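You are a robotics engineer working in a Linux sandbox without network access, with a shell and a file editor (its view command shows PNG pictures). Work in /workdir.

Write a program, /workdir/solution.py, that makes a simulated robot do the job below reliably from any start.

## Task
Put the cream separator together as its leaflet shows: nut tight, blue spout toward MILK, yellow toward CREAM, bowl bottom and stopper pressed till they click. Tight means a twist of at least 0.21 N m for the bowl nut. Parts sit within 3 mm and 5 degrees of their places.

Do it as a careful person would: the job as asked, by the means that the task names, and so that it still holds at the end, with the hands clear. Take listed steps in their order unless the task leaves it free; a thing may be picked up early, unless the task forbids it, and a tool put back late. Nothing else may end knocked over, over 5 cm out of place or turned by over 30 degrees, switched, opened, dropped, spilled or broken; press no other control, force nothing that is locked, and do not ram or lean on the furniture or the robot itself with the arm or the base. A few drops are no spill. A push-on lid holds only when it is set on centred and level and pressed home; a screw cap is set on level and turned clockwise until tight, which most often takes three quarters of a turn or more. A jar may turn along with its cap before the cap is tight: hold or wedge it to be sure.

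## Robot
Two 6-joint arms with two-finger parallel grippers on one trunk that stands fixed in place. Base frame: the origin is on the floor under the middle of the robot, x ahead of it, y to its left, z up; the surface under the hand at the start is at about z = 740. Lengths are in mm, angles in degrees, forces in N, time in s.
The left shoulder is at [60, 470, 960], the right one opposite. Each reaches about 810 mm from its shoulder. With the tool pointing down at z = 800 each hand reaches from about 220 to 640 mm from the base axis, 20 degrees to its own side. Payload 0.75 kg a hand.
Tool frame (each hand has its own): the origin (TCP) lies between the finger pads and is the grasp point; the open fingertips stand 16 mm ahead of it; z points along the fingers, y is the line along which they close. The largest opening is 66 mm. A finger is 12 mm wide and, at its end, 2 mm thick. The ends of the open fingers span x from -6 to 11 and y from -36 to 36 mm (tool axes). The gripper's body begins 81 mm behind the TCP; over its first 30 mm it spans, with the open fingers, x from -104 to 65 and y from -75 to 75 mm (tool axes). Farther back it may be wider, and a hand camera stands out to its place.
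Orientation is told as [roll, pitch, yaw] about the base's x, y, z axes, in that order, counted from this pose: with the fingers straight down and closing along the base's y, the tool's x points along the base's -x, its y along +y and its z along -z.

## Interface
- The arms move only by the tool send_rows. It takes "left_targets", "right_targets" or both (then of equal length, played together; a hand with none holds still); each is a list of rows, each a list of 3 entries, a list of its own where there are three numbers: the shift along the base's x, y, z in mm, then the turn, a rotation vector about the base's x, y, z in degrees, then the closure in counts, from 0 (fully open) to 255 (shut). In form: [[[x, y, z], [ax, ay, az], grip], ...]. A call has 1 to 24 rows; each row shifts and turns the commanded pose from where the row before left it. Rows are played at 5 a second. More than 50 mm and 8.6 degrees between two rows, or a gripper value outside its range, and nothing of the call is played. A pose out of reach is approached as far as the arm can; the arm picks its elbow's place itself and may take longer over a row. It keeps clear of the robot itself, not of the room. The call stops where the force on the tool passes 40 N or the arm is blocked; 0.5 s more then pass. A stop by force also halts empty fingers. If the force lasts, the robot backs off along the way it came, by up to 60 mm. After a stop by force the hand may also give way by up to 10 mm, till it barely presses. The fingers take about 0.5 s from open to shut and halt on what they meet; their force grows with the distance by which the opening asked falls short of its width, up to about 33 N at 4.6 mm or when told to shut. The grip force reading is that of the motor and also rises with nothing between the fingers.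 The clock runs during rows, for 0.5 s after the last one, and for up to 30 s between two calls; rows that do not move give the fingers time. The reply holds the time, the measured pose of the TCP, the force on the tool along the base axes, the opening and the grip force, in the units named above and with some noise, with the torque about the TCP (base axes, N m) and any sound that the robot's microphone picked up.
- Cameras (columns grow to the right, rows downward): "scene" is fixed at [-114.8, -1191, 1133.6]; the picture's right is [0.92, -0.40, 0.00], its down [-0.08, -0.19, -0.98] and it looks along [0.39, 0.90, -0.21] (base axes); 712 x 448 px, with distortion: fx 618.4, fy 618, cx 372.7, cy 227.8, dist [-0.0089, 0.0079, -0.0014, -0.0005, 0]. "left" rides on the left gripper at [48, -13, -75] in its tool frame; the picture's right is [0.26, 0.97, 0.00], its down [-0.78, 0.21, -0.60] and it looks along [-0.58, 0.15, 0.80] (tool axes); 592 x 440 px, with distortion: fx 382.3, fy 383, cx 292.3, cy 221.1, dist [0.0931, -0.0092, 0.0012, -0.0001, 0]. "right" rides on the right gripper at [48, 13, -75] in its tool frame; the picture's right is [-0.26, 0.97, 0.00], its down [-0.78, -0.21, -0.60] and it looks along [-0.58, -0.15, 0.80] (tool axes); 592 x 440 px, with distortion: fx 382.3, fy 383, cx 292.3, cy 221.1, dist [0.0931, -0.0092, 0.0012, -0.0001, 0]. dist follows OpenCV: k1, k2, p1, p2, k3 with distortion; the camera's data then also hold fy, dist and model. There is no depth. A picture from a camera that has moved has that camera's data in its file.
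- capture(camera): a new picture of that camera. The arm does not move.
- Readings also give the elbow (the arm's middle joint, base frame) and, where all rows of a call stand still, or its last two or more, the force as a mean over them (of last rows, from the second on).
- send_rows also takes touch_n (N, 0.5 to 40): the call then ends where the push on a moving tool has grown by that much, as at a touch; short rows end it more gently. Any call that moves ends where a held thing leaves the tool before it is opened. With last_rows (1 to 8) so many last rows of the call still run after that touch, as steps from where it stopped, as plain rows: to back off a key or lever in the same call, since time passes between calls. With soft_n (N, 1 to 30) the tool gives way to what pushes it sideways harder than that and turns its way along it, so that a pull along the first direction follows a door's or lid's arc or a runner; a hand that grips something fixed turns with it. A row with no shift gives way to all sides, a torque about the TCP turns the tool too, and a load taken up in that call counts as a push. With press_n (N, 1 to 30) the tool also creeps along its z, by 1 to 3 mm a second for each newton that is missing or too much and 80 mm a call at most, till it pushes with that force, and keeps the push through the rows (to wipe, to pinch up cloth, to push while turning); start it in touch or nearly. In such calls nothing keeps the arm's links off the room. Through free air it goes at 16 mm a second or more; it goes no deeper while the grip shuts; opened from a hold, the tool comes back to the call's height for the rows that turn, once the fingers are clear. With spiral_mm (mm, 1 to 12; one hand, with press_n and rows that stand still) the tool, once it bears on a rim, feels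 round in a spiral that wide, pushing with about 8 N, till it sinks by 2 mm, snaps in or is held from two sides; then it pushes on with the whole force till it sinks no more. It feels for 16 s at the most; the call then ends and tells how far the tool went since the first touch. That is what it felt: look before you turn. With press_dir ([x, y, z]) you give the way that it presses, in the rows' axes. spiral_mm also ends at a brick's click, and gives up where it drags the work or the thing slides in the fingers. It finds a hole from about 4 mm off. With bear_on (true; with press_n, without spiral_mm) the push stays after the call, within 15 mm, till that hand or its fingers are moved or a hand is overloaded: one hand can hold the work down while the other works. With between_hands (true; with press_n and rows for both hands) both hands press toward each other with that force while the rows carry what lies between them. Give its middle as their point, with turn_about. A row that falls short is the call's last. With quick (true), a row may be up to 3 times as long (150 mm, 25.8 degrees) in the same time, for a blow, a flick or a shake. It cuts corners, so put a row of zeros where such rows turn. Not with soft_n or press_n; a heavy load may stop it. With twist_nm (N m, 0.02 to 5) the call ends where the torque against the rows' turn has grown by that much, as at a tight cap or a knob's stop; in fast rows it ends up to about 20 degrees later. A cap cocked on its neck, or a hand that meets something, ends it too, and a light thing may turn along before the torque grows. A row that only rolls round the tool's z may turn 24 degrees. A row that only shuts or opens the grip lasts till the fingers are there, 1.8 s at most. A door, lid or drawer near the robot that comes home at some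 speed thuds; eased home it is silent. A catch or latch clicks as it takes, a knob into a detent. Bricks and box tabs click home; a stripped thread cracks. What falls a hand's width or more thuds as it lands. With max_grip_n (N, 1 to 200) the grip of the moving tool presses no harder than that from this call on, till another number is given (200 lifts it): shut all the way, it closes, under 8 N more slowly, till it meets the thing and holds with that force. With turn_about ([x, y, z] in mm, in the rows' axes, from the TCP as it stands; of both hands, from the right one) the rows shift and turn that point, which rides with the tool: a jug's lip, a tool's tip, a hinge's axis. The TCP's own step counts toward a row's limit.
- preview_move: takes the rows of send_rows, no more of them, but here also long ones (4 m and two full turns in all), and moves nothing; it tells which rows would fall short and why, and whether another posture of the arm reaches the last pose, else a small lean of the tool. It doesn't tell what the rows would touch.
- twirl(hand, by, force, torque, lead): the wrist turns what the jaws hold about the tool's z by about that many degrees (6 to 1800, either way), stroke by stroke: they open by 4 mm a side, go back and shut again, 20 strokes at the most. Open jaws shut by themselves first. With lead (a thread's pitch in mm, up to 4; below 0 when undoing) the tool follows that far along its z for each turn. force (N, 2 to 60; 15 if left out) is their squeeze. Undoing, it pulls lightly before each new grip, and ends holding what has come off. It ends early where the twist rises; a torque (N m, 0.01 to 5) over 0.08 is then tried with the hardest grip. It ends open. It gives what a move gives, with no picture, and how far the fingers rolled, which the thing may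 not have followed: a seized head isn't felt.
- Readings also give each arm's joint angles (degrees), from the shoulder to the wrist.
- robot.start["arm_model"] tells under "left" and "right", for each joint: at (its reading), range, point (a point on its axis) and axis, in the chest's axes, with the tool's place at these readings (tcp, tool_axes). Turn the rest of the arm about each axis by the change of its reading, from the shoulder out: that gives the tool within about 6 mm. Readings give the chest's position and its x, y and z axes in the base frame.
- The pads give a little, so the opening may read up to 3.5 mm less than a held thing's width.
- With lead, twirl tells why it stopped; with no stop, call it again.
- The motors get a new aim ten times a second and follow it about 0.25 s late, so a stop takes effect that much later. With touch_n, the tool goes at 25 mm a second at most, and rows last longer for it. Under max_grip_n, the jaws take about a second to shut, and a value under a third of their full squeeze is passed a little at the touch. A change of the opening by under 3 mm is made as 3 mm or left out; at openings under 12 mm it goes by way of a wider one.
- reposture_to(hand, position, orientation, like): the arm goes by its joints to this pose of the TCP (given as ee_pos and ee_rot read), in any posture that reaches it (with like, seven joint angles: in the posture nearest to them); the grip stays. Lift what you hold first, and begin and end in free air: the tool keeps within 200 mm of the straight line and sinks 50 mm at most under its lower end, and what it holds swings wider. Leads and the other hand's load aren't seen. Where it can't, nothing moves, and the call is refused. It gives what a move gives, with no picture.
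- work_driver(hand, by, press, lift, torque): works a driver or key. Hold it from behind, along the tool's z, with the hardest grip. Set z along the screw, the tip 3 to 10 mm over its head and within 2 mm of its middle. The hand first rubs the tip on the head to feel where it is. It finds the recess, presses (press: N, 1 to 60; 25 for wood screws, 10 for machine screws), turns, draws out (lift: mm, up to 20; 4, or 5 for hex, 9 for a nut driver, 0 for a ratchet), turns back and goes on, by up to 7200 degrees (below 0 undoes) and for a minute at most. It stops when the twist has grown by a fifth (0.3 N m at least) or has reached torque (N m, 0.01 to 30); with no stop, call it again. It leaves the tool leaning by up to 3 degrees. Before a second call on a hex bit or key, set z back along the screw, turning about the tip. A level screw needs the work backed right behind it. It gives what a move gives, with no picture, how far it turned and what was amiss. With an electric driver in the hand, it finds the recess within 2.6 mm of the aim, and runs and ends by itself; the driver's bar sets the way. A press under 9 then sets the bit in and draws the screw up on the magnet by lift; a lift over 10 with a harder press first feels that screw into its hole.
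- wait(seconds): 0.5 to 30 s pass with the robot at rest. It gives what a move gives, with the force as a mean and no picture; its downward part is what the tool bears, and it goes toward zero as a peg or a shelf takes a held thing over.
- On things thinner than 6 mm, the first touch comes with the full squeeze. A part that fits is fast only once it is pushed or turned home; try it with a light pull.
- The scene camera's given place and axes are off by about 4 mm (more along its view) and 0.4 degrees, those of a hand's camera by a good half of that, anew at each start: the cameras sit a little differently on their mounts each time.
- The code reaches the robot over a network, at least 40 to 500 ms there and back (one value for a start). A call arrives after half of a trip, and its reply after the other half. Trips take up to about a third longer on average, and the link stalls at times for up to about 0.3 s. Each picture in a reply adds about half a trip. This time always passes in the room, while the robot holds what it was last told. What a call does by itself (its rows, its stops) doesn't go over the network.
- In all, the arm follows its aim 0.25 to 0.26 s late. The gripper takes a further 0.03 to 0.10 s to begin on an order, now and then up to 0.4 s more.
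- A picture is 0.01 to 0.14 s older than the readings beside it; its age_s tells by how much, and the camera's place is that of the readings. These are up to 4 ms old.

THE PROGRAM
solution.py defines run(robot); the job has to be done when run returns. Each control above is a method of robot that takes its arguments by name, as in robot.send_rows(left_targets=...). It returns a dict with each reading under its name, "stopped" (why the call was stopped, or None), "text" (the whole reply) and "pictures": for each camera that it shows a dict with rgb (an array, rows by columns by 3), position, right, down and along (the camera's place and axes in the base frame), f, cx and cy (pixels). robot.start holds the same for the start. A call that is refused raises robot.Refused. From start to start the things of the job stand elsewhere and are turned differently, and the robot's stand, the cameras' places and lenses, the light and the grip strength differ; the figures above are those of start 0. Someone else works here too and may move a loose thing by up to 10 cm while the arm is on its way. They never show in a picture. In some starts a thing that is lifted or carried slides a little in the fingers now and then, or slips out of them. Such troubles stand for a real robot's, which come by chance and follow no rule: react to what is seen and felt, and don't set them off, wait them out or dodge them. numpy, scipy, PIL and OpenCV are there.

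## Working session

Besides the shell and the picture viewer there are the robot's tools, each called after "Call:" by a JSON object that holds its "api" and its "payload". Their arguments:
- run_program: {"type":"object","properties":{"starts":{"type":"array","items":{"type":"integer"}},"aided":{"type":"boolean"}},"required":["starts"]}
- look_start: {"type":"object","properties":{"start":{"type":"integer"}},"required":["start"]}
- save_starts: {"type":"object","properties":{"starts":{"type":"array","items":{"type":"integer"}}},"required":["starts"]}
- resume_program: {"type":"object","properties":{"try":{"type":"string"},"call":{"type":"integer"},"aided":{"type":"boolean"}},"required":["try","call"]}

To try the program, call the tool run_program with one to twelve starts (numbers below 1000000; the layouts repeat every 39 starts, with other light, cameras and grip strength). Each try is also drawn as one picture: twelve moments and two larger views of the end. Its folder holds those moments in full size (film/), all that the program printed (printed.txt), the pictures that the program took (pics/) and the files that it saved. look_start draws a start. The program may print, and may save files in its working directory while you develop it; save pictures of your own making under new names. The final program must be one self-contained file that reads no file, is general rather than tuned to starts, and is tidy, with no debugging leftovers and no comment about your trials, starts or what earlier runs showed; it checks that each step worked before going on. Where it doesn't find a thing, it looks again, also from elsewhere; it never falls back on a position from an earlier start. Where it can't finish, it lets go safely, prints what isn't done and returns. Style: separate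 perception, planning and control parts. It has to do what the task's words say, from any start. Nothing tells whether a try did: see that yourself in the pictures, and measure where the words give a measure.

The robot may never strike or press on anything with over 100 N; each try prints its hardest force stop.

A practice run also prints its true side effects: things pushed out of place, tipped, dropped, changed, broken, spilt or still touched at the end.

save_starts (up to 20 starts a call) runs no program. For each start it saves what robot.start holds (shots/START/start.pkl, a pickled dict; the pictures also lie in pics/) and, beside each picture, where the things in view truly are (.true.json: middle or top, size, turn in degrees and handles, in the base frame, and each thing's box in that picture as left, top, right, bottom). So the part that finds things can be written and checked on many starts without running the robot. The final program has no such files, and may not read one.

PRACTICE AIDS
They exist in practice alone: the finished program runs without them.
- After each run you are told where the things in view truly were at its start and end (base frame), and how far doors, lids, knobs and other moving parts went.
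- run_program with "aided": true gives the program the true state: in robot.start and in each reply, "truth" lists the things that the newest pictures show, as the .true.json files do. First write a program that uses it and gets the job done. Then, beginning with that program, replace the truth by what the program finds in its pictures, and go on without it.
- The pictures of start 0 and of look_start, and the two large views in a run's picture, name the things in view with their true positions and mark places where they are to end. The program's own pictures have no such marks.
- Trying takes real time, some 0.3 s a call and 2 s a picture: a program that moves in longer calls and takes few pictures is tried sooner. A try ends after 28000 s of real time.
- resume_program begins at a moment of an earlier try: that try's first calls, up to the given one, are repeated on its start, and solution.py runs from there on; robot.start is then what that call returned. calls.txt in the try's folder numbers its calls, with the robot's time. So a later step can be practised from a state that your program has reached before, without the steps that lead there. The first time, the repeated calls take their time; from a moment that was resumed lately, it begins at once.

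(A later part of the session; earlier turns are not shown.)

Call:
{"api": "run_program", "payload": {"starts": [0], "aided": true}}

```text
start 0: the program ran to its end; ended at 23 s after 22 calls; force stops 0; side effects: none; picture: runs/004_start0/film.png
truly, at the start (base frame, mm): steel disc middle [456.0, 379.0, 751.0], turned 152.0 degrees; steel disc middle [385.0, 261.0, 751.0], turned -90.0 degrees; steel disc middle [636.0, 286.0, 751.0], turned 32.0 degrees; brass top disc middle [496.0, 257.0, 751.0], turned 28.0 degrees; bowl hood middle [540.0, 8.0, 772.0], turned -6.0 degrees; blue milk spout middle [279.0, -182.0, 772.0], turned 94.0 degrees; yellow cream spout middle [489.0, -175.0, 766.0], turned -7.0 degrees; float chamber middle [286.0, -364.0, 759.0], turned -61.0 degrees; orange float middle [630.0, -311.0, 752.0], turned -43.0 degrees; milk can middle [468.0, -335.0, 779.0], turned -80.0 degrees; bowl bottom middle [400.0, 118.0, 786.0], turned -177.0 degrees; can stopper middle [448.0, -88.0, 750.0], turned -121.0 degrees; separator leaflet middle [710.0, -15.0, 873.0], turned -93.0 degrees
truly, at the end (base frame, mm): steel disc middle [456.0, 379.0, 751.0], turned 152.0 degrees; steel disc middle [385.0, 261.0, 751.0], turned -90.0 degrees; steel disc middle [636.0, 286.0, 751.0], turned 32.0 degrees; brass top disc middle [496.0, 257.0, 751.0], turned 28.0 degrees; bowl hood middle [540.0, 8.0, 772.0], turned -6.0 degrees; blue milk spout middle [279.0, -182.0, 772.0], turned 94.0 degrees; yellow cream spout middle [489.0, -175.0, 766.0], turned -7.0 degrees; float chamber middle [286.0, -364.0, 759.0], turned -61.0 degrees; orange float middle [630.0, -311.0, 752.0], turned -43.0 degrees; milk can middle [468.0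, -335.0, 779.0], turned -80.0 degrees; bowl bottom middle [400.0, 118.0, 786.0], turned -177.0 degrees; can stopper middle [448.0, -88.0, 750.0], turned -121.0 degrees; stopper holder middle [260.0, 0.0, 751.0], turned -90.0 degrees
_wrist_torque: [-0.03, -0.03, -0.02]
left_opening: 66.0
left_grasp_force: 0.0
left_joint angles: [16.9, -20.8, 0.0, 112.5, 0.3, 88.3, 17.0]
left_elbow: [10.8, 484.9, 1261.8]
right_ee_pos: [231.7, -89.9, 884.0]
right_ee_rot: [-0.1, 1.0, 15.0]
right_ft_force: [1.7, 3.8, -1.4]
right_wrist_torque: [-0.02, 0.02, 0.02]
right_opening: 66.0
right_grasp_force: 0.1
right_joint angles: [65.4, 19.1, 0.0, 98.8, 0.8, 62.8, 49.9]
right_elbow: [123.9, -330.0, 1224.0]
right joints allow a turn about the tool's z of: [120.0, -220.0]
chest position: [-0.2, -0.1, 960.0]
chest axes: [[1.0, 0.0, 0.0], [0.0, 1.0, 0.0], [0.0, 0.0, 1.0]]
dict_keys(['stopped', 'text', 'time_s', 'left_ee_pos', 'left_ee_rot', 'left_ft_force', 'left_wrist_torque', 'left_opening', 'left_grasp_force', 'left_joint angles', 'left_elbow', 'right_ee_pos', 'right_ee_rot', 'right_ft_force', 'right_wrist_torque', 'right_opening', 'right_grasp_force', 'right_joint angles', 'right_elbow', "right joints allow a turn about the tool's z of", 'chest position', 'chest axes', 'truth', 'pictures']) dict_keys([])
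taken
right [280.   0. 850.] [0, 0, 15]
time_s: 22.3
left_ee_pos: [297.7, 396.3, 1052.9]
left_ee_rot: [-0.3, 0.0, 0.2]
left_ft_force: [1.6, -0.7, 0.9]
left_wrist_torque: [-0.02, -0.01, 0.03]
left_opening: 66.0
left_grasp_force: 0.1
left_joint angles: [16.9, -20.8, 0.0, 112.5, 0.3, 88.3, 17.0]
left_elbow: [10.8, 484.9, 1261.8]
right_ee_pos: [189.9, -88.3, 851.5]
right_ee_rot: [0.8, -0.4, 15.1]
right_ft_force: [0.7, 0.7, 1.3]
right_wrist_torque: [-0.09, 0.05, -0.05]
right_opening: 66.0
right_grasp_force: 0.1
right_joint angles: [71.1, 19.1, 0.0, 106.0, 0.2, 54.0, 55.9]
right_elbow: [110.1, -324.0, 1223.9]
right hand out of reach, approached as far as the arm can: row 3 (row 3: the arm would meet the robot's body; short by 12.0 mm and 0.0 degrees)
right joints allow a turn about the tool's z of: [20.0, 0.0]
chest position: [-0.2, -0.1, 960.0]
chest axes: [[1.0, 0.0, 0.0], [0.0, 1.0, 0.0], [0.0, 0.0, 1.0]]
dict_keys(['stopped', 'text', 'time_s', 'left_ee_pos', 'left_ee_rot', 'left_ft_force', 'left_wrist_torque', 'left_opening', 'left_grasp_force', 'left_joint angles', 'left_elbow', 'right_ee_pos', 'right_ee_rot', 'right_ft_force', 'right_wrist_torque', 'right_opening', 'right_grasp_force', 'right_joint angles', 'right_elbow', 'right hand out of reach, approached as far as the arm can', "right joints allow a turn about the tool's z of", 'chest position', 'chest axes', 'truth', 'pictures']) dict_keys([])
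taken
taken
```

```bash
cd /workdir/runs/004_start0; ls . pics film; cat calls.txt; grep -v -E "left_|chest|dict_keys|taken|elbow|opening|grasp" printed.txt
```

```text
.:
calls.txt
film
film.png
log.pkl
pics
printed.txt
solution.py

film:
00_0s.png
01_0s.png
02_6s.png
03_6s.png
04_12s.png
05_12s.png
06_18s.png
07_18s.png
08_23s.png
09_23s.png
10_23s.png
11_23s.png

pics:
000_left.json
000_left.png
000_right.json
000_right.png
000_scene.json
000_scene.png
003_right.json
003_right.png
006_right.json
006_right.png
008_right.json
008_right.png
010_right.json
010_right.png
013_right.json
013_right.png
015_right.json
015_right.png
017_right.json
017_right.png
020_right.json
020_right.png
022_right.json
022_right.png
024_right.json
024_right.png
025_scene.json
025_scene.png
1 2.0 s send_rows
2 3.9 s send_rows
3 4.2 s capture
4 5.8 s send_rows
5 6.0 s capture
6 7.8 s send_rows
7 8.1 s capture
8 9.7 s send_rows
9 10.0 s capture
10 11.8 s send_rows
11 12.1 s capture
12 13.8 s send_rows
13 14.0 s capture
14 15.7 s send_rows
15 16.0 s capture
16 18.4 s send_rows
17 18.7 s capture
18 20.6 s send_rows
19 20.8 s capture
20 22.3 s send_rows
21 22.5 s capture
22 22.9 s capture
left [ 300.  400. 1050.] [0, 0, 0]
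time_s: 2.0
right_ee_pos: [341.7, -87.1, 1017.6]
right_ee_rot: [-0.9, 0.4, 0.3]
right_ft_force: [-1.7, -0.5, -0.5]
right_wrist_torque: [0.07, -0.04, 0.03]
right_joint angles: [53.7, 24.5, 0.0, 63.7, -0.1, 92.7, 53.4]
left joints allow a turn about the tool's z of: [190.0, -150.0]
right [ 420.  -20. 1000.] [0, -25, 15]
time_s: 3.9
right_ee_pos: [420.1, -23.6, 999.8]
right_ee_rot: [0.3, -24.6, 14.7]
right_ft_force: [-2.1, -4.2, -0.2]
right_wrist_torque: [-0.08, 0.04, -0.03]
right_joint angles: [56.6, 31.7, 0.0, 58.7, -16.7, 71.4, 44.6]
right joints allow a turn about the tool's z of: [130.0, -220.0]
right [ 560.  100. 1020.] [0, -25, 15]
time_s: 5.8
right_ee_pos: [462.5, 13.3, 1004.6]
right_ee_rot: [0.3, -24.8, 15.3]
right_ft_force: [-1.5, -2.7, -0.5]
right_wrist_torque: [0.08, -0.07, 0.02]
right_joint angles: [55.0, 54.5, 0.0, 15.9, -15.3, 89.9, 37.0]
right hand out of reach, approached as far as the arm can: row 3 (row 3: the arm is stretched; short by 27.0 mm and 0.0 degrees)
right joints allow a turn about the tool's z of: [140.0, -210.0]
right [ 560.  -10. 1020.] [0, -25, 15]
time_s: 7.8
right_ee_pos: [461.7, -96.6, 997.5]
right_ee_rot: [-0.2, -23.9, 15.2]
right_ft_force: [3.2, 3.0, 1.2]
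right_wrist_torque: [-0.04, 0.01, 0.0]
right_joint angles: [47.5, 24.9, 0.0, 70.3, -14.0, 65.2, 35.9]
right joints allow a turn about the tool's z of: [140.0, -210.0]
right [ 560. -130. 1020.] [0, -25, 15]
time_s: 9.7
right_ee_pos: [462.9, -217.0, 1002.7]
right_ee_rot: [0.3, -23.9, 15.2]
right_ft_force: [3.2, 1.3, 0.8]
right_wrist_torque: [-0.04, 0.03, -0.04]
right_joint angles: [35.4, 8.9, 0.0, 93.0, -9.4, 55.8, 23.9]
right joints allow a turn about the tool's z of: [150.0, -200.0]
right [ 540. -130.  900.] [0, -25, 15]
time_s: 11.8
right_ee_pos: [442.3, -218.6, 890.5]
right_ee_rot: [0.9, -25.1, 14.9]
right_ft_force: [0.2, 0.5, 1.6]
right_wrist_torque: [-0.03, 0.06, -0.02]
right_joint angles: [37.0, 13.4, 0.0, 110.3, -15.2, 33.4, 32.8]
right joints allow a turn about the tool's z of: [140.0, -210.0]
right [540. -10. 900.] [0, -25, 15]
time_s: 13.8
right_ee_pos: [438.3, -100.5, 885.8]
right_ee_rot: [0.5, -24.7, 15.5]
right_ft_force: [-1.9, -2.6, 1.1]
right_wrist_torque: [0.1, 0.02, 0.02]
right_joint angles: [49.2, 26.7, 0.0, 89.8, -18.8, 43.9, 44.9]
right joints allow a turn about the tool's z of: [130.0, -220.0]
right [540. 100. 900.] [0, -25, 15]
time_s: 15.7
right_ee_pos: [440.2, 9.2, 885.2]
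right_ee_rot: [0.1, -24.7, 15.8]
right_ft_force: [-3.1, -5.0, -0.8]
right_wrist_torque: [0.01, -0.03, 0.0]
right_joint angles: [56.7, 44.7, 0.0, 57.7, -18.4, 59.7, 47.7]
right joints allow a turn about the tool's z of: [120.0, -220.0]
right [ 400.    0. 1000.] [0, 20, 15]
time_s: 18.4
right_ee_pos: [305.2, -84.4, 979.1]
right_ee_rot: [-0.3, 20.5, 15.0]
right_ft_force: [3.6, 4.6, -0.1]
right_wrist_torque: [0.04, -0.08, 0.0]
right_joint angles: [52.3, 32.6, 0.0, 60.2, 12.4, 103.7, 38.4]
right joints allow a turn about the tool's z of: [130.0, -210.0]
right [330.   0. 900.] [0, 0, 15]
time_s: 20.6
right_ee_pos: [231.7, -89.9, 884.0]
right_ee_rot: [-0.1, 1.0, 15.0]
right_ft_force: [1.7, 3.8, -1.4]
right_wrist_torque: [-0.02, 0.02, 0.02]
right_joint angles: [65.4, 19.1, 0.0, 98.8, 0.8, 62.8, 49.9]
right joints allow a turn about the tool's z of: [120.0, -220.0]
right [280.   0. 850.] [0, 0, 15]
time_s: 22.3
right_ee_pos: [189.9, -88.3, 851.5]
right_ee_rot: [0.8, -0.4, 15.1]
right_ft_force: [0.7, 0.7, 1.3]
right_wrist_torque: [-0.09, 0.05, -0.05]
right_joint angles: [71.1, 19.1, 0.0, 106.0, 0.2, 54.0, 55.9]
right hand out of reach, approached as far as the arm can: row 3 (row 3: the arm would meet the robot's body; short by 12.0 mm and 0.0 degrees)
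right joints allow a turn about the tool's z of: [20.0, 0.0]
```

View /workdir/runs/004_start0/film.png

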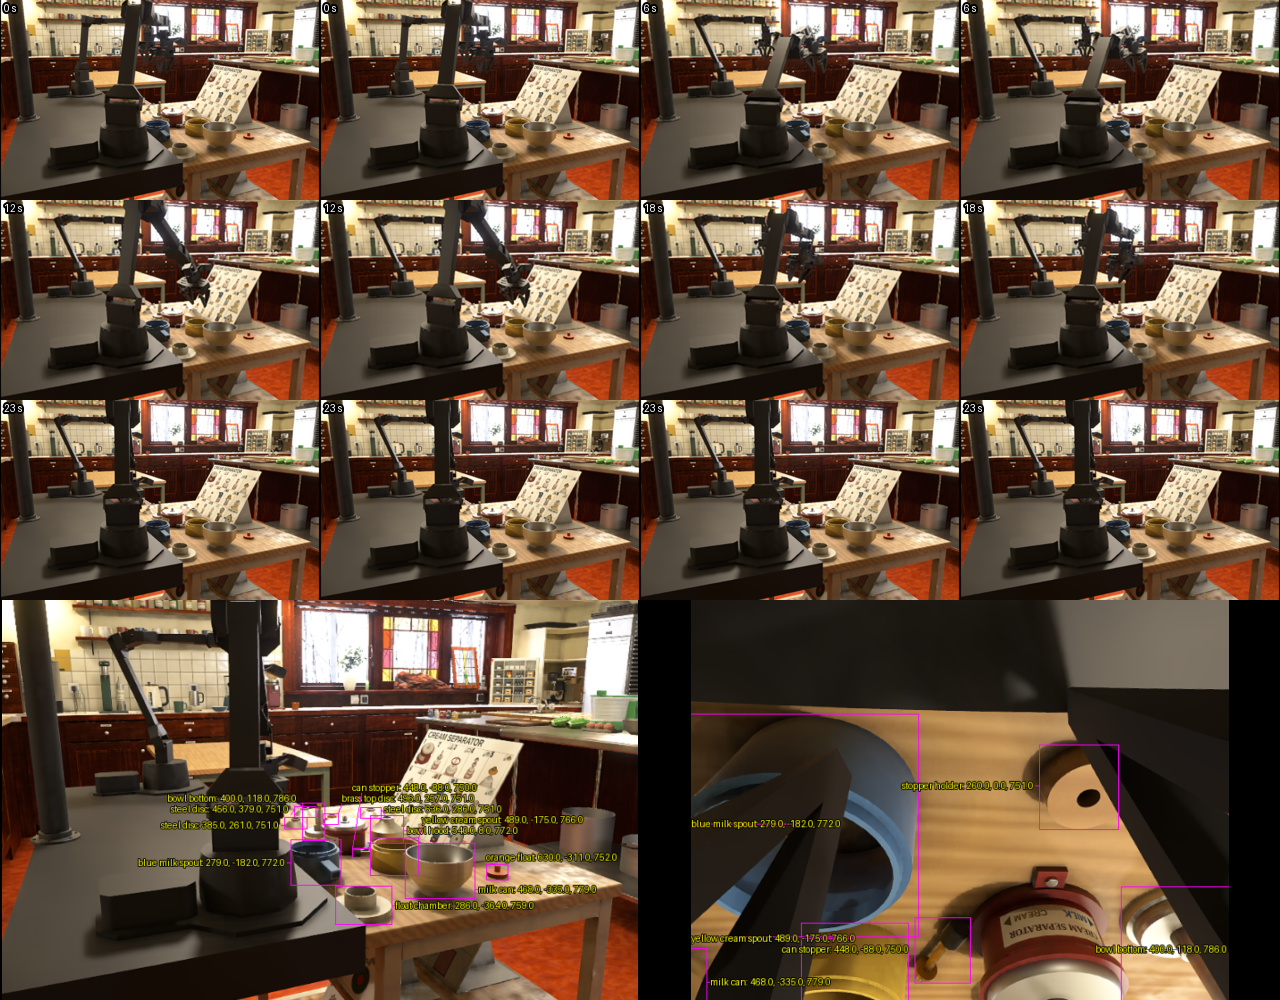

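```bash
cd /workdir; python3 -c "
import pickle,numpy as np,cv2
L=pickle.load(open('runs/004_start0/log.pkl','rb'))
ims=[r['pictures']['right']['rgb'][::-1,::-1] for r in L[:-1]]
cv2.imwrite('pics/a.png',np.vstack([np.hstack(ims[i:i+3]) for i in (1,4,7)])[:,:,::-1])
print(L[0].keys()); print(L[0]['text'])
"
```

```text
dict_keys(['stopped', 'text', 'taken', 'truth', 'pictures'])
taken
```

View /workdir/pics/a.png

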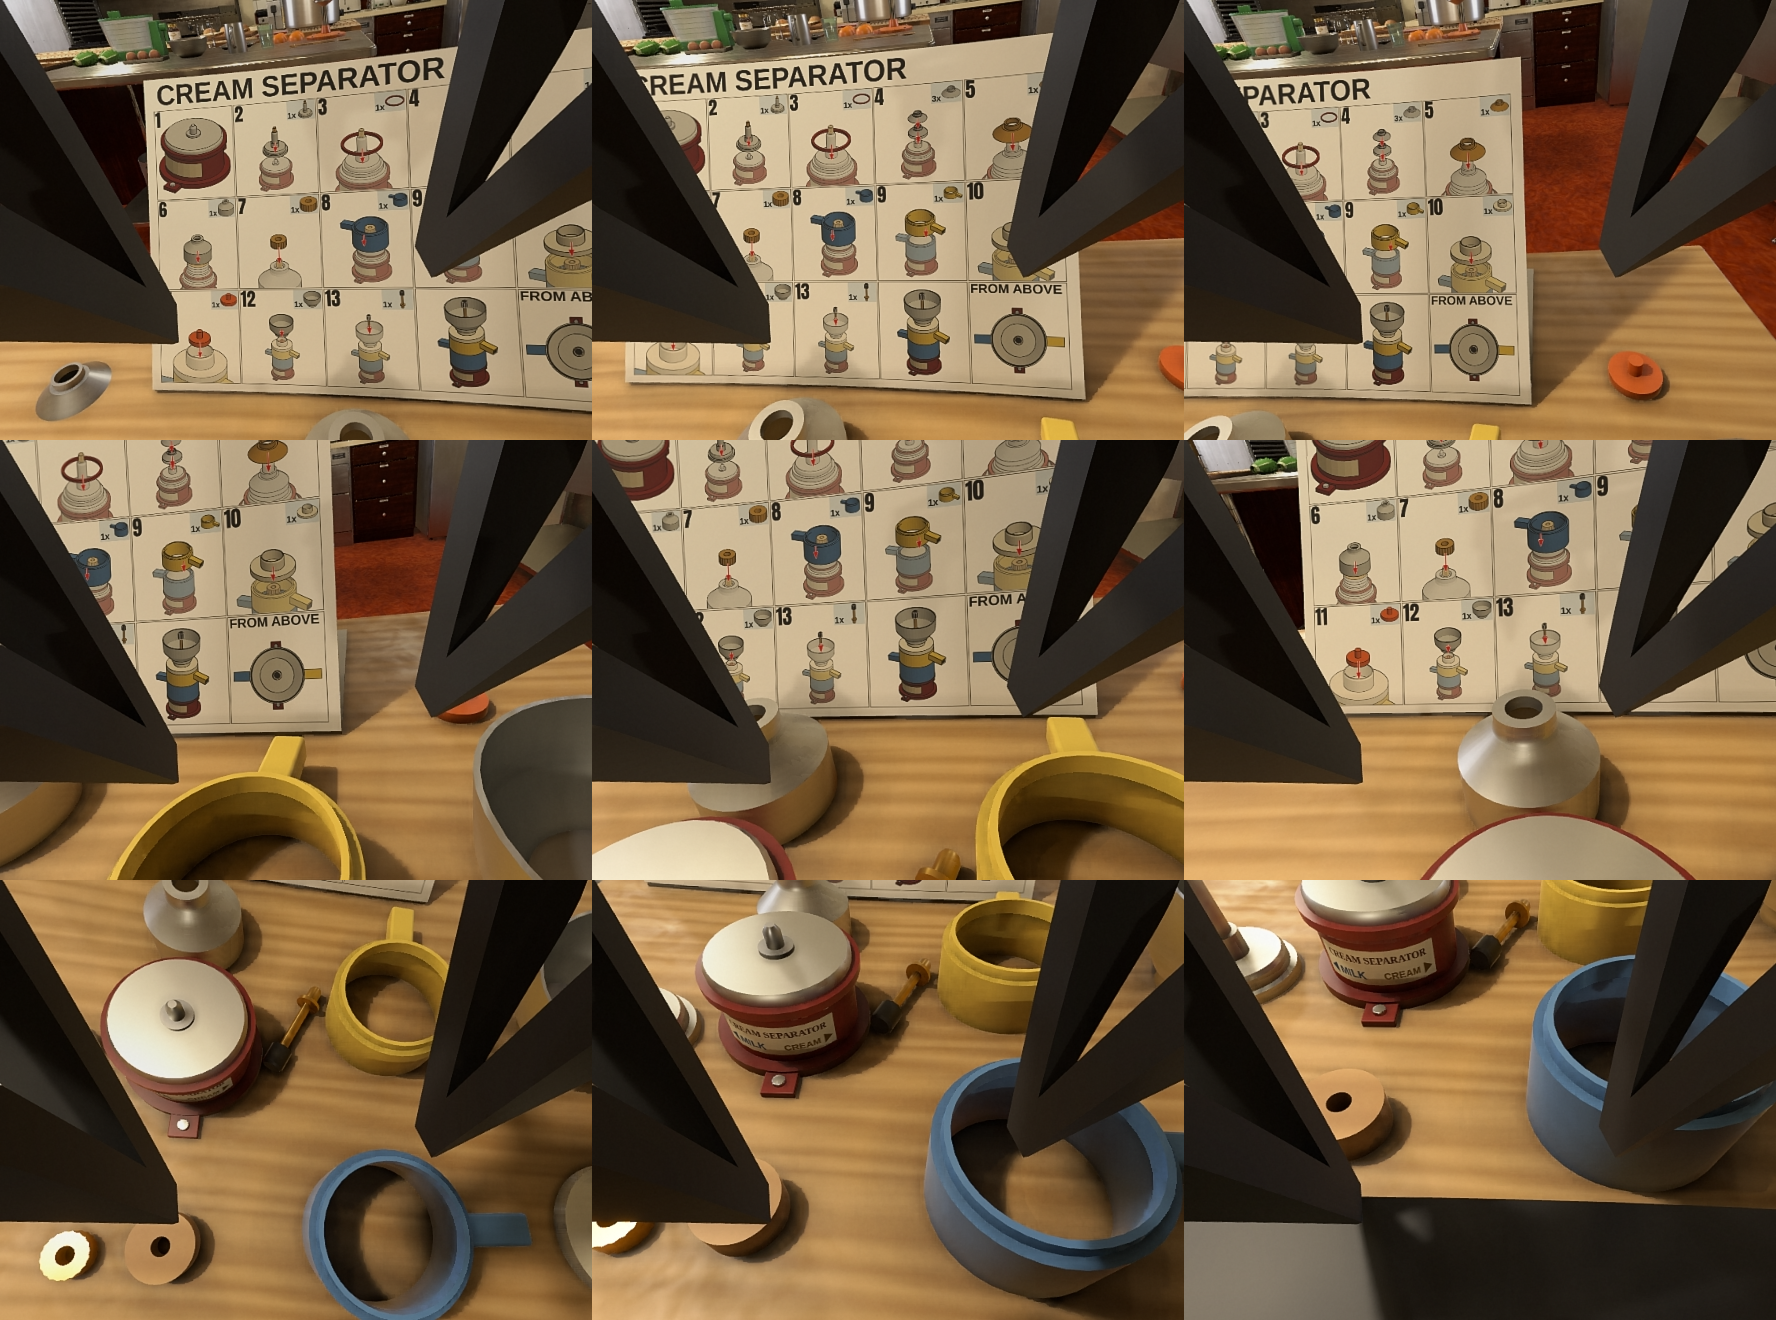

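```bash
mkdir -p /workdir/dev; cd /workdir; cat > dev/top.py <<'EOF'
import pickle,numpy as np,cv2,json
def proj(p,X):
    R=np.array([p['right'],p['down'],p['along']]); Y=(X-p['position'])@R.T
    x=Y[...,0]/Y[...,2]; y=Y[...,1]/Y[...,2]; k1,k2,p1,p2,k3=p['dist']; r=x*x+y*y
    f=1+k1*r+k2*r*r
    return np.stack([p['f']*(x*f+2*p1*x*y+p2*(r+2*x*x))+p['cx'],p['fy']*(y*f+p1*(r+2*y*y)+2*p2*x*y)+p['cy']],-1)
tiles=[]
for s in range(39):
    d=pickle.load(open(f'shots/{s}/start.pkl','rb')); p=d['pictures']['scene']
    xs=np.arange(600,200,-2.);ys=np.arange(250,-350,-2.)
    X=np.stack(list(np.meshgrid(xs,ys,indexing='ij'))+[np.full((len(xs),len(ys)),805.)],-1)
    uv=proj(p,X).astype(np.float32)
    im=cv2.remap(p['rgb'],uv[...,0],uv[...,1],cv2.INTER_LINEAR)
    for sy in (470,-470):
        cv2.circle(im,(int((250-sy)/2),int((600-60)/2)),295,(0,255,0),1)
    cv2.drawMarker(im,(125,100),(0,255,255),cv2.MARKER_CROSS,8)
    cv2.putText(im,str(s),(2,14),0,.5,(255,255,255),2)
    tiles.append(im)
tiles.append(tiles[0]*0);tiles.append(tiles[0]*0);tiles.append(tiles[0]*0)
cv2.imwrite('pics/a.png',np.vstack([np.hstack(tiles[i:i+6]) for i in range(0,42,6)])[:,:,::-1])
EOF
python3 dev/top.py
```

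```text
(no output)
```

View /workdir/pics/a.png

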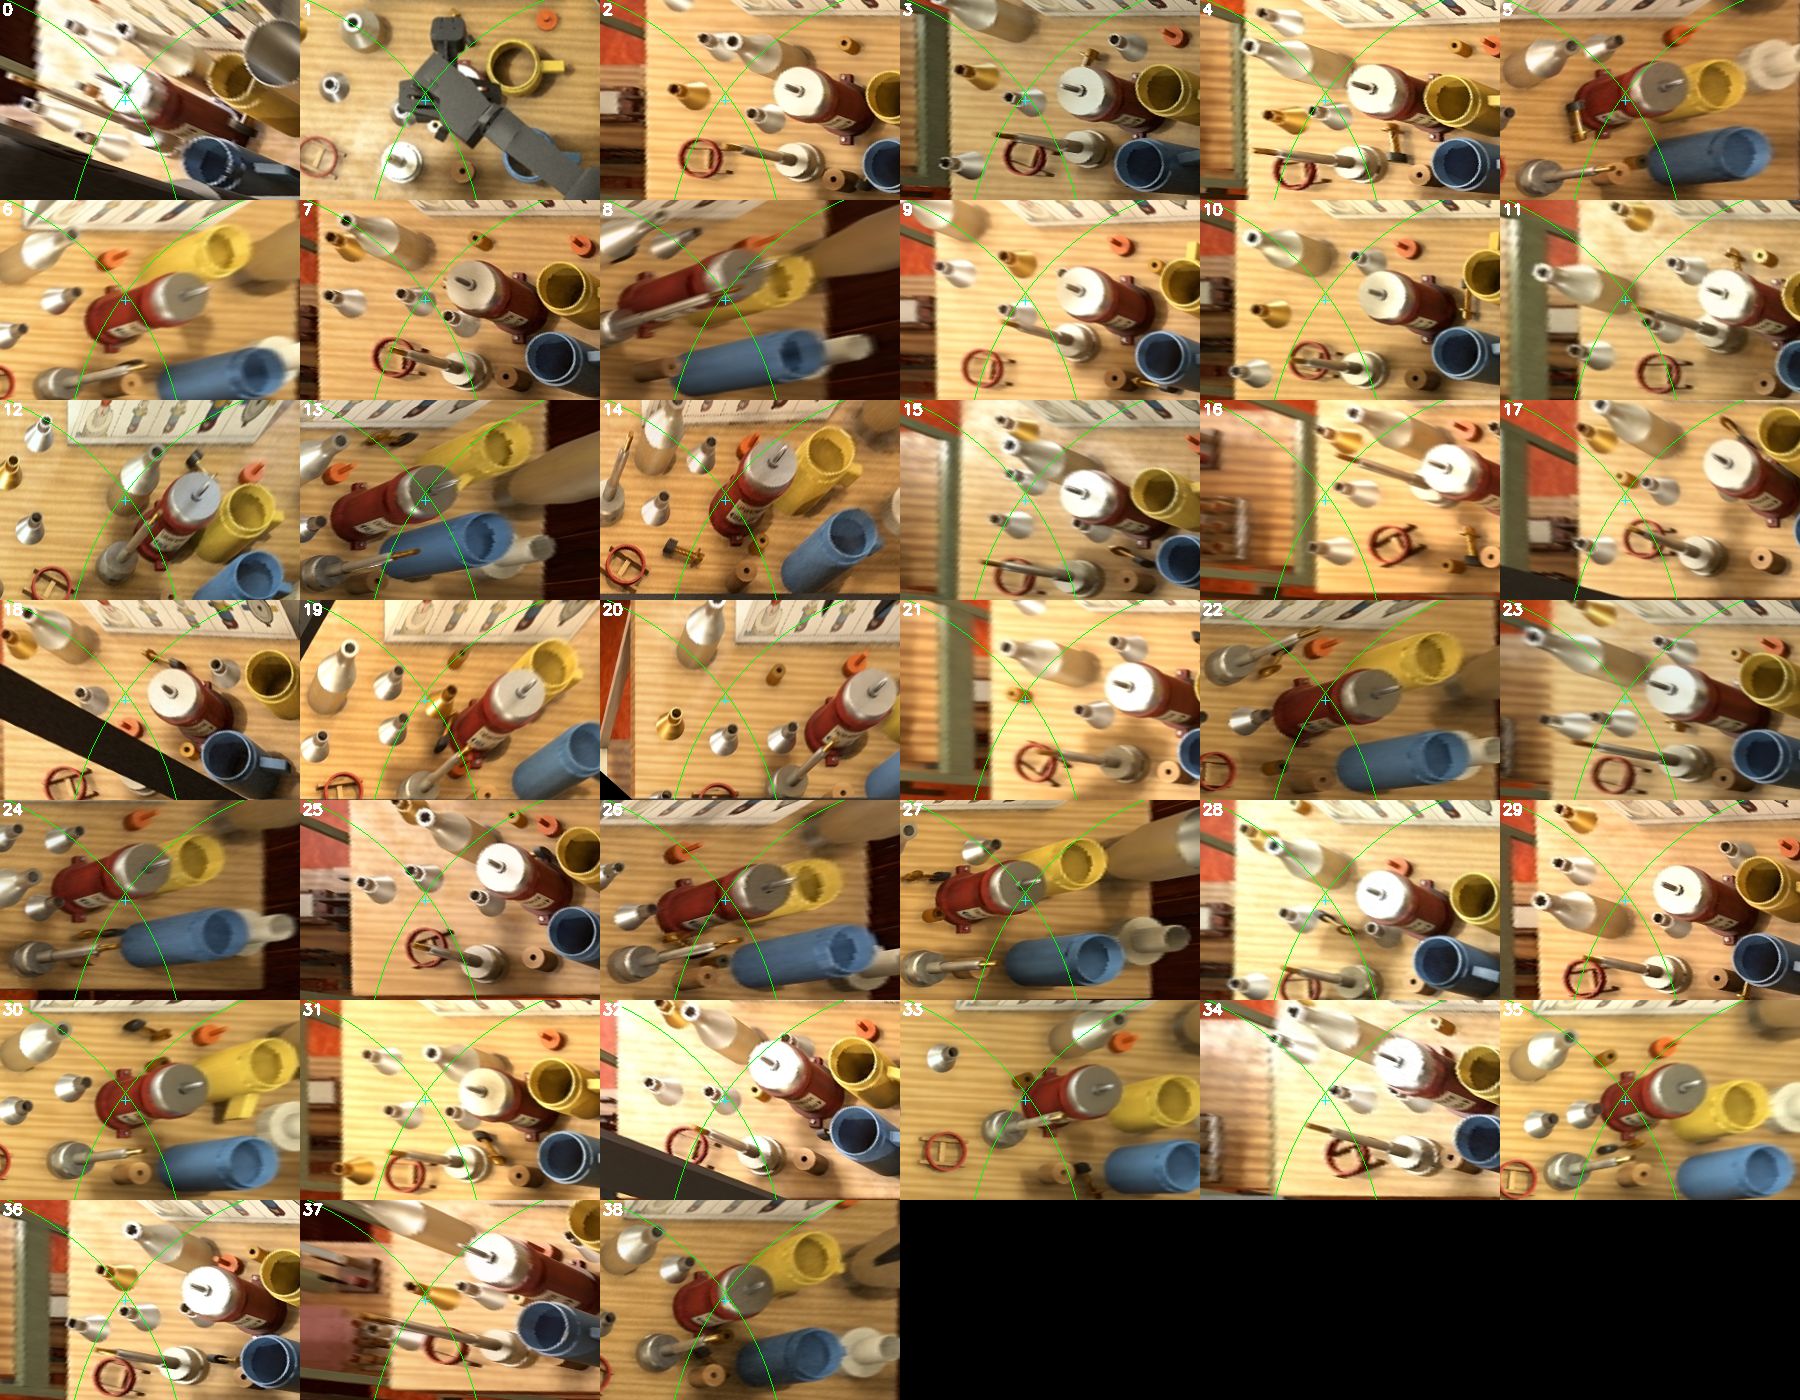

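```bash
cd /workdir
cat > dev/lay.py <<'EOF'
import json,numpy as np
ab={'steel disc':'sd','brass top disc':'bd','bowl hood':'hood','blue milk spout':'blue','yellow cream spout':'yel','float chamber':'cham','orange float':'flo','milk can':'can','bowl bottom':'bot','can stopper':'stop','rubber ring':'ring','bowl nut':'nut','stopper holder':'hold'}
for s in range(39):
    d=json.load(open(f'shots/{s}/pics/000_scene.true.json'))
    o=[]
    for t in d['things']:
        if t['name'] in ab:
            c=np.array(t['centre'][:2]); r=np.linalg.norm(c-[60,-470]); l=np.linalg.norm(c-[60,470])
            n=ab[t['name']]
            o.append(f"{n}{r:.0f}"+(f"/{l:.0f}" if r>570 else '')+(f"y{t['yaw']:.0f}" if n in('yel','blue') else ''))
    print(s,' '.join(o))
EOF
python3 dev/lay.py
```

```text
0 sd937/406 sd800/386 sd950/605 bd848/485 hood677/666 blue362y94 yel521y-7 cham250 flo592/967 can430 bot679/489 stop544
1 ring767/312 sd639/512 sd796/451 sd924/403 bd937/525 hood801/583 blue340y87 yel503y-88 cham257 flo576/868 can571/1023 bot594/446 nut564 stop659/721 hold465
2 ring672/402 sd599/562 sd778/608 sd925/659 bd766/483 hood643/671 blue252y97 yel385y-92 cham366 flo486 can633/1142 bot480 nut587/804 stop337 hold377
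3 ring662/408 sd632/744 sd800/286 sd727/489 bd853/480 hood862/619 blue320y105 yel426y-94 cham325 flo588/840 can588/1066 bot546 nut615/640 stop655/642 hold421
4 ring708/339 sd905/602 sd598/609 sd694/479 bd777/408 hood757/552 blue280y92 yel415y-84 cham298 flo546 can457 bot578/468 nut581/805 stop527 hold421
5 ring727/324 sd645/712 sd825/243 sd736/436 bd912/576 hood743/558 blue330y90 yel453y-83 cham445 flo573/849 can633/1036 bot600/419 nut420 stop582/553 hold465
6 ring646/385 sd603/638 sd654/492 sd785/434 bd885/656 hood736/619 blue244y95 yel492y163 cham265 flo597/782 can485 bot501 nut828/504 stop406 hold377
7 ring675/396 sd593/555 sd700/513 sd831/420 bd892/534 hood782/584 blue294y99 yel414y-90 cham352 flo544 can541 bot525 nut674/704 stop634/623 hold421
8 ring705/377 sd666/801 sd771/484 sd896/393 bd884/499 hood786/631 blue367y89 yel490y-78 cham290 flo577/934 can509 bot628/545 nut973/576 stop736/715 hold489
9 ring723/339 sd647/627 sd709/478 sd879/483 bd773/571 hood929/594 blue296y90 yel448y5 cham239 flo628/756 can406 bot557 nut540 stop355 hold421
10 ring670/399 sd601/590 sd688/642 sd795/280 bd804/415 hood797/567 blue317y101 yel470y5 cham324 flo644/726 can557 bot551 nut425 stop465 hold421
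11 ring566 sd653/661 sd616/536 sd726/381 bd823/679 hood748/510 blue236y86 yel379y-96 cham262 flo503 can439 bot500 nut563 stop572/747 hold336
12 ring622/435 sd836/684 sd721/498 sd750/337 bd834/573 hood601/703 blue262y88 yel394y-85 cham213 flo507 can455 bot515 nut929/648 stop547 hold377
13 ring790/285 sd684/477 sd790/413 sd1014/689 bd941/440 hood793/541 blue426y79 yel536y147 cham310 flo700/614 can435 bot611/434 nut859/356 stop678/745 hold511
14 ring687/414 sd689/566 sd695/724 sd807/324 bd938/630 hood775/657 blue331y97 yel502y-92 cham408 flo646/805 can611/1070 bot791/498 nut461 stop584/538 hold447
15 ring686/358 sd585/564 sd777/535 sd754/432 bd870/628 hood700/619 blue270y92 yel447y-71 cham290 flo573/879 can620/1109 bot550 nut616/659 stop465 hold421
16 ring548 sd582/905 sd688/560 sd669/427 bd798/634 hood662/746 blue304y87 yel533y-87 cham297 flo627/840 can513 bot555 nut410 stop399 hold333
17 ring623/495 sd562 sd665/591 sd720/395 bd848/602 hood747/671 blue287y94 yel513y-90 cham413 flo480 can636/1211 bot496 nut737/557 stop634/804 hold368
18 ring696/342 sd563 sd735/513 sd848/412 bd935/550 hood839/592 blue334y86 yel440y-91 cham216 flo625/529 can573/1068 bot550 nut488 stop659/683
19 ring622/418 sd667/668 sd588/607 sd718/447 bd556 hood761/554 blue271y78 yel471y-84 cham287 flo421 can518 bot464 nut614/817 stop499 hold336
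20 ring479 sd446 sd538 sd593/428 bd659/552 hood734/717 blue236y92 yel413y9 cham319 flo521 can469 bot362 nut573/801 stop431 hold262
21 ring628/415 sd623/735 sd861/672 sd575/580 bd518 hood679/608 blue250y91 yel380y-90 cham261 flo491 can557 bot451 nut738/483 stop516 hold336
22 ring627/418 sd601/562 sd718/457 sd811/346 bd879/492 hood948/676 blue313y90 yel487y-83 cham264 flo608/784 can429 bot713/611 nut499 stop649/685 hold421
23 ring676/365 sd718/663 sd732/444 sd826/376 bd919/643 hood789/552 blue296y97 yel442y-95 cham215 flo582/831 can550 bot540 nut610/756 stop614/566 hold421
24 ring744/358 sd627/567 sd702/714 sd803/632 bd1032/658 hood758/487 blue366y90 yel512y-81 cham311 flo640/866 can585/1054 bot591/469 nut883/563 stop492 hold489
25 ring638/460 sd589/626 sd734/564 sd810/483 bd856/675 hood698/694 blue321y90 yel472y-106 cham333 flo627/841 can658/1143 bot511 nut680/799 stop584/769 hold406
26 ring695/370 sd606/569 sd723/582 sd801/441 bd840/530 hood893/644 blue289y81 yel431y-92 cham227 flo630/744 can551 bot557 nut392 stop480 hold421
27 ring773/268 sd641/694 sd766/416 sd873/360 bd984/558 hood841/531 blue356y90 yel505y-90 cham269 flo644/985 can459 bot606/419 nut635/510 stop702/554 hold511
28 ring669/353 sd562 sd746/451 sd790/263 bd922/571 hood750/578 blue319y77 yel404y-90 cham258 flo630/692 can574/1078 bot552 nut893/668 stop655/503 hold421
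29 ring715/325 sd597/767 sd597/554 sd846/506 bd910/615 hood733/448 blue291y81 yel437y-91 cham215 flo543 can553 bot550 nut614/662 stop372 hold421
30 ring720/344 sd628/602 sd706/475 sd822/441 bd941/620 hood770/583 blue302y100 yel427y179 cham305 flo546 can479 bot548 nut536 stop614/802 hold421
31 ring680/359 sd624/540 sd744/445 sd848/524 bd803/274 hood648/639 blue296y90 yel450y-85 cham316 flo600/805 can546 bot558 nut416 stop524 hold421
32 ring702/411 sd654/736 sd696/538 sd817/477 bd900/642 hood745/655 blue336y90 yel475y-96 cham334 flo600/878 can663/1120 bot551 nut636/607 stop443 hold447
33 ring617/451 sd726/598 sd766/422 sd730/309 bd882/593 hood572/831 blue237y89 yel364y-86 cham337 flo521 can526 bot523 nut561 stop304 hold377
34 ring629/449 sd596/637 sd695/539 sd866/559 bd941/684 hood735/655 blue298y101 yel443y-90 cham340 flo626/738 can581/1129 bot501 nut672/791 stop542 hold406
35 ring662/363 sd581/583 sd650/494 sd813/341 bd861/474 hood750/579 blue265y91 yel384y-93 cham350 flo572/809 can570/1046 bot556 nut631/693 stop476 hold421
36 ring663/368 sd572/603 sd679/494 sd770/398 bd773/530 hood677/673 blue285y97 yel441y-76 cham242 flo595/725 can465 bot533 nut578/788 stop439 hold377
37 ring656/440 sd661/578 sd595/835 sd778/375 bd752/501 hood809/634 blue344y91 yel510y-176 cham303 flo631/750 can523 bot534 nut578/641 stop417 hold406
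38 ring708/335 sd651/645 sd723/438 sd874/424 bd902/585 hood767/582 blue348y97 yel494y-95 cham264 flo610/1031 can446 bot579/491 nut477 stop465 hold465
```

```bash
cd /workdir; cat > dev/base0.py <<'EOF'
import numpy as np, pickle, cv2, time
from scipy.spatial.transform import Rotation as Rot
R0=np.diag([-1.,1,-1])
def rmat(e): return Rot.from_euler('xyz',e,degrees=True).as_matrix()@R0
def rx(a): c,s=np.cos(a),np.sin(a); return np.array([[1,0,0],[0,c,-s],[0,s,c]])
def ry(a): c,s=np.cos(a),np.sin(a); return np.array([[c,0,s],[0,1,0],[-s,0,c]])
def rz(a): c,s=np.cos(a),np.sin(a); return np.array([[c,-s,0],[s,c,0],[0,0,1]])
D=np.pi/180
SH={'left':np.array([60,470,960.]),'right':np.array([60,-470,960.])}
def tool(yaw,tilt,roll=0): # heading yaw, tilt outward
    return rz(yaw*D)@ry(-tilt*D)@R0@rz(roll*D)
class Bot:
    def __init__(s,robot):
        s.r=robot; s.last=robot.start; st=robot.start
        s.cmd={h:[np.array(st[h+'_ee_pos']),rmat(st[h+'_ee_rot'])] for h in SH}
        s.g={h:0 for h in SH}; s.log=[]; s.start=st
    def meas(s,h): return np.array(s.last[h+'_ee_pos']),rmat(s.last[h+'_ee_rot'])
    def move(s,h,p,R=None,g=None,step=40,extra=0,**kw):
        p=np.array(p,float); R=s.cmd[h][1] if R is None else R
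        if g is not None: s.g[h]=g
        d=p-s.cmd[h][0]; rv=Rot.from_matrix(R@s.cmd[h][1].T).as_rotvec(degrees=True)
        n=int(max(1,np.ceil(np.linalg.norm(d)/step),np.ceil(np.linalg.norm(rv)/7)))
        rows=[[[float(x) for x in d/n],[float(x) for x in rv/n],s.g[h]]]*n+[[[0,0,0],[0,0,0],s.g[h]]]*extra
        for i in range(0,len(rows),24):
            r=s.r.send_rows(**{h+'_targets':rows[i:i+24]},**kw); s.last=r
        s.cmd[h]=[p,R]
        odd=[k for k in r if 'reach' in k]
        if r['stopped'] or odd:
            print('STOP',h,p.round(),r['stopped'],[r[k] for k in odd]); s.cmd[h]=list(s.meas(h))
        s.log.append(dict(kind='move',hand=h,cmd=(p,R),r=r))
        return r
    def cap(s,c,tag=''):
        r=s.r.capture(camera=c); s.log.append(dict(kind='pic',cam=c,tag=tag,pic=r['pictures'][c],truth=r.get('truth'),state=s.last,cmd={h:list(v) for h,v in s.cmd.items()}))
        return r['pictures'][c]
    def save(s): pickle.dump(dict(start=s.start,log=s.log),open('log.pkl','wb'))
def reach_ok(h,p,R):
    w=p-200*R[:,2]-SH[h]; return 150<np.linalg.norm(w)<590
def campose(h,target,dist,tilt,dyaw=0):
    v=np.array(target)-SH[h]; yaw=np.arctan2(v[1],v[0])/D+dyaw
    R=tool(yaw,tilt); sg=1 if h=='right' else -1
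    al=R@np.array([-.58,-.15*sg,.80]); c=np.array(target)-dist*al
    return c-R@np.array([48,13*sg,-75]),R
EOF
cat > dev/e1.py <<'EOF'
def run(robot):
    b=Bot(robot)
    import json
    T={'ring':(249,175,751)}
    th=TRUTH
    b.move('left',[250,500,1050],tool(0,0))
    try:
        for h in ('right','left'):
            for t in th:
                c=np.array(t['centre']); n=t['name']
                if n in('ring rest',): continue
                dr=np.linalg.norm((c-SH['right'])[:2]); dl=np.linalg.norm((c-SH['left'])[:2])
                if (h=='right')!=(dr<dl or dr<600): continue
                s=max(t['size'][:2])
                for dist,tilt,dy in ((230,-25,0),(170+s*.4,0,0),(150+s*.5,28,0)):
                    p,R=campose(h,c,dist,tilt,dy)
                    while not reach_ok(h,p,R) and tilt<40:
                        tilt+=5; p,R=campose(h,c,dist,tilt,dy)
                    k=0
                    while p[2]<815 and k<30: dist+=10; k+=1; p,R=campose(h,c,dist,tilt,dy)
                    if not reach_ok(h,p,R): continue
                    q=b.cmd[h][0].copy(); q[2]=max(q[2],900); b.move(h,q)
                    b.move(h,[p[0],p[1],max(p[2],900)],R); b.move(h,p,R,extra=1)
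                    b.cap(h,n)
            q=b.cmd[h][0].copy(); q[2]=950; b.move(h,q)
            b.move(h,[250,-500 if h=='right' else 500,1000],tool(0,0))
    finally: b.save()
EOF
python3 - <<'EOF'
import json
th=json.load(open('shots/7/pics/000_scene.true.json'))['things']
th=[dict(name=t['name'],centre=t['centre'],size=t['size']) for t in th]+[dict(name='base',centre=[428,-100,790],size=[130,130,70])]
open('solution.py','w').write(open('dev/base0.py').read()+'TRUTH='+repr(th)+'\n'+open('dev/e1.py').read())
EOF
```

```text
(no output)
```

Call:
{"api": "run_program", "payload": {"starts": [7], "aided": true}}

```text
start 7: the program ran to its end; ended at 191 s after 189 calls; force stops 0; side effects: none; picture: runs/005_start7/film.png
truly, at the start (base frame, mm): rubber ring middle [305.0, 159.0, 751.0], turned -97.0 degrees; steel disc middle [389.0, 23.0, 751.0], turned 34.0 degrees; steel disc middle [436.0, 121.0, 751.0], turned -89.0 degrees; steel disc middle [431.0, 274.0, 751.0], turned -90.0 degrees; brass top disc middle [556.0, 271.0, 751.0], turned -93.0 degrees; bowl hood middle [545.0, 144.0, 772.0], turned -95.0 degrees; blue milk spout middle [284.0, -279.0, 772.0], turned 99.0 degrees; yellow cream spout middle [430.0, -284.0, 766.0], turned -90.0 degrees; float chamber middle [412.0, -467.0, 759.0], turned 177.0 degrees; orange float middle [555.0, -245.0, 752.0], turned 1.0 degrees; milk can middle [601.0, -457.0, 779.0], turned -135.0 degrees; bowl bottom middle [279.0, 7.0, 786.0], turned -86.0 degrees; bowl nut middle [564.0, -22.0, 747.0], turned 139.0 degrees; can stopper middle [477.0, 7.0, 751.0], turned -135.0 degrees; ring rest middle [305.0, 159.0, 744.0], turned -97.0 degrees; stopper holder middle [260.0,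 -100.0, 751.0], turned -90.0 degrees
truly, at the end (base frame, mm): rubber ring middle [305.0, 159.0, 751.0], turned -97.0 degrees; steel disc middle [389.0, 23.0, 751.0], turned 34.0 degrees; steel disc middle [436.0, 121.0, 751.0], turned -89.0 degrees; steel disc middle [431.0, 274.0, 751.0], turned -90.0 degrees; bowl hood middle [545.0, 144.0, 772.0], turned -95.0 degrees; blue milk spout middle [284.0, -279.0, 772.0], turned 99.0 degrees; yellow cream spout middle [430.0, -284.0, 766.0], turned -90.0 degrees; float chamber middle [412.0, -467.0, 759.0], turned 177.0 degrees; orange float middle [555.0, -245.0, 752.0], turned 1.0 degrees; milk can middle [601.0, -457.0, 779.0], turned -135.0 degrees; bowl bottom middle [279.0, 7.0, 786.0], turned -86.0 degrees; bowl nut middle [564.0, -22.0, 747.0], turned 139.0 degrees; can stopper middle [477.0, 7.0, 751.0], turned -135.0 degrees; ring rest middle [305.0, 159.0, 744.0], turned -97.0 degrees
STOP right [ 217. -147.  827.] None ["row 2 (row 2: the arm would meet the robot's body; short by 9.0 mm and 0.0 degrees)"]
STOP right [ 168. -218.  818.] None ["row 2 (row 2: the arm would meet the robot's body; short by 11.0 mm and 0.0 degrees)"]
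STOP left [194. 259. 817.] None ["row 3 (row 3: the arm would meet the robot's body; short by 27.0 mm and 0.0 degrees)"]
STOP left [289. 321. 817.] None ["row 3 (row 3: the arm can't take that pose from this posture; short by 7.0 mm and 0.0 degrees)"]
STOP left [288. 320. 900.] None ["row 1 (row 1: the arm can't take that pose from this posture; short by 35.0 mm and 0.0 degrees)"]
STOP left [508. 267. 900.] None ["row 1 (row 1: the arm can't take that pose from this posture; short by 32.0 mm and 7.0 degrees)"]
STOP left [508. 267. 883.] None ["row 1 (row 1: the arm can't take that pose from this posture; short by 32.0 mm and 6.0 degrees)"]
```

```bash
cd /workdir; cat > dev/sheet.py <<'EOF'
import pickle,sys,numpy as np,cv2
def sheet(ims,cols,path,labels=None,scale=1):
    out=[]
    for i,im in enumerate(ims):
        im=np.ascontiguousarray(im)
        if scale!=1: im=cv2.resize(im,None,fx=scale,fy=scale,interpolation=cv2.INTER_AREA if scale<1 else cv2.INTER_CUBIC)
        if labels: cv2.putText(im,str(labels[i]),(3,16),0,.55,(0,255,0),2)
        out.append(im)
    H=max(o.shape[0] for o in out);W=max(o.shape[1] for o in out)
    out=[cv2.copyMakeBorder(o,0,H-o.shape[0],0,W-o.shape[1],0) for o in out]
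    while len(out)%cols: out.append(out[0]*0)
    cv2.imwrite(path,np.vstack([np.hstack(out[i:i+cols]) for i in range(0,len(out),cols)])[:,:,::-1])
EOF
python3 - <<'EOF'
import sys; sys.path.insert(0,'dev')
from sheet import *
L=pickle.load(open('runs/005_start7/log.pkl','rb'))['log']
P=[e for e in L if e['kind']=='pic']
for i,e in enumerate(P): print(i,e['cam'],e['tag'],end='; ')
ims=[e['pic']['rgb'][::-1,::-1][60:400,110:480] for e in P]
sheet(ims[:20],5,'pics/a.png',[f"{i}" for i in range(20)])
sheet(ims[20:],5,'pics/b.png',[f"{i}" for i in range(20,len(P))])
EOF
```

```text
0 right steel disc; 1 right steel disc; 2 right steel disc; 3 right blue milk spout; 4 right blue milk spout; 5 right yellow cream spout; 6 right yellow cream spout; 7 right yellow cream spout; 8 right float chamber; 9 right float chamber; 10 right orange float; 11 right orange float; 12 right orange float; 13 right milk can; 14 right milk can; 15 right milk can; 16 right bowl bottom; 17 right bowl bottom; 18 right bowl bottom; 19 right bowl nut; 20 right bowl nut; 21 right bowl nut; 22 right stopper holder; 23 right stopper holder; 24 right stopper holder; 25 right base; 26 right base; 27 right base; 28 left rubber ring; 29 left rubber ring; 30 left rubber ring; 31 left steel disc; 32 left steel disc; 33 left steel disc; 34 left steel disc; 35 left steel disc; 36 left steel disc; 37 left brass top disc; 38 left brass top disc; 39 left brass top disc; 40 left bowl hood; 41 left bowl hood; 42 left bowl hood; 43 left can stopper; 44 left can stopper; 45 left can stopper; 
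```

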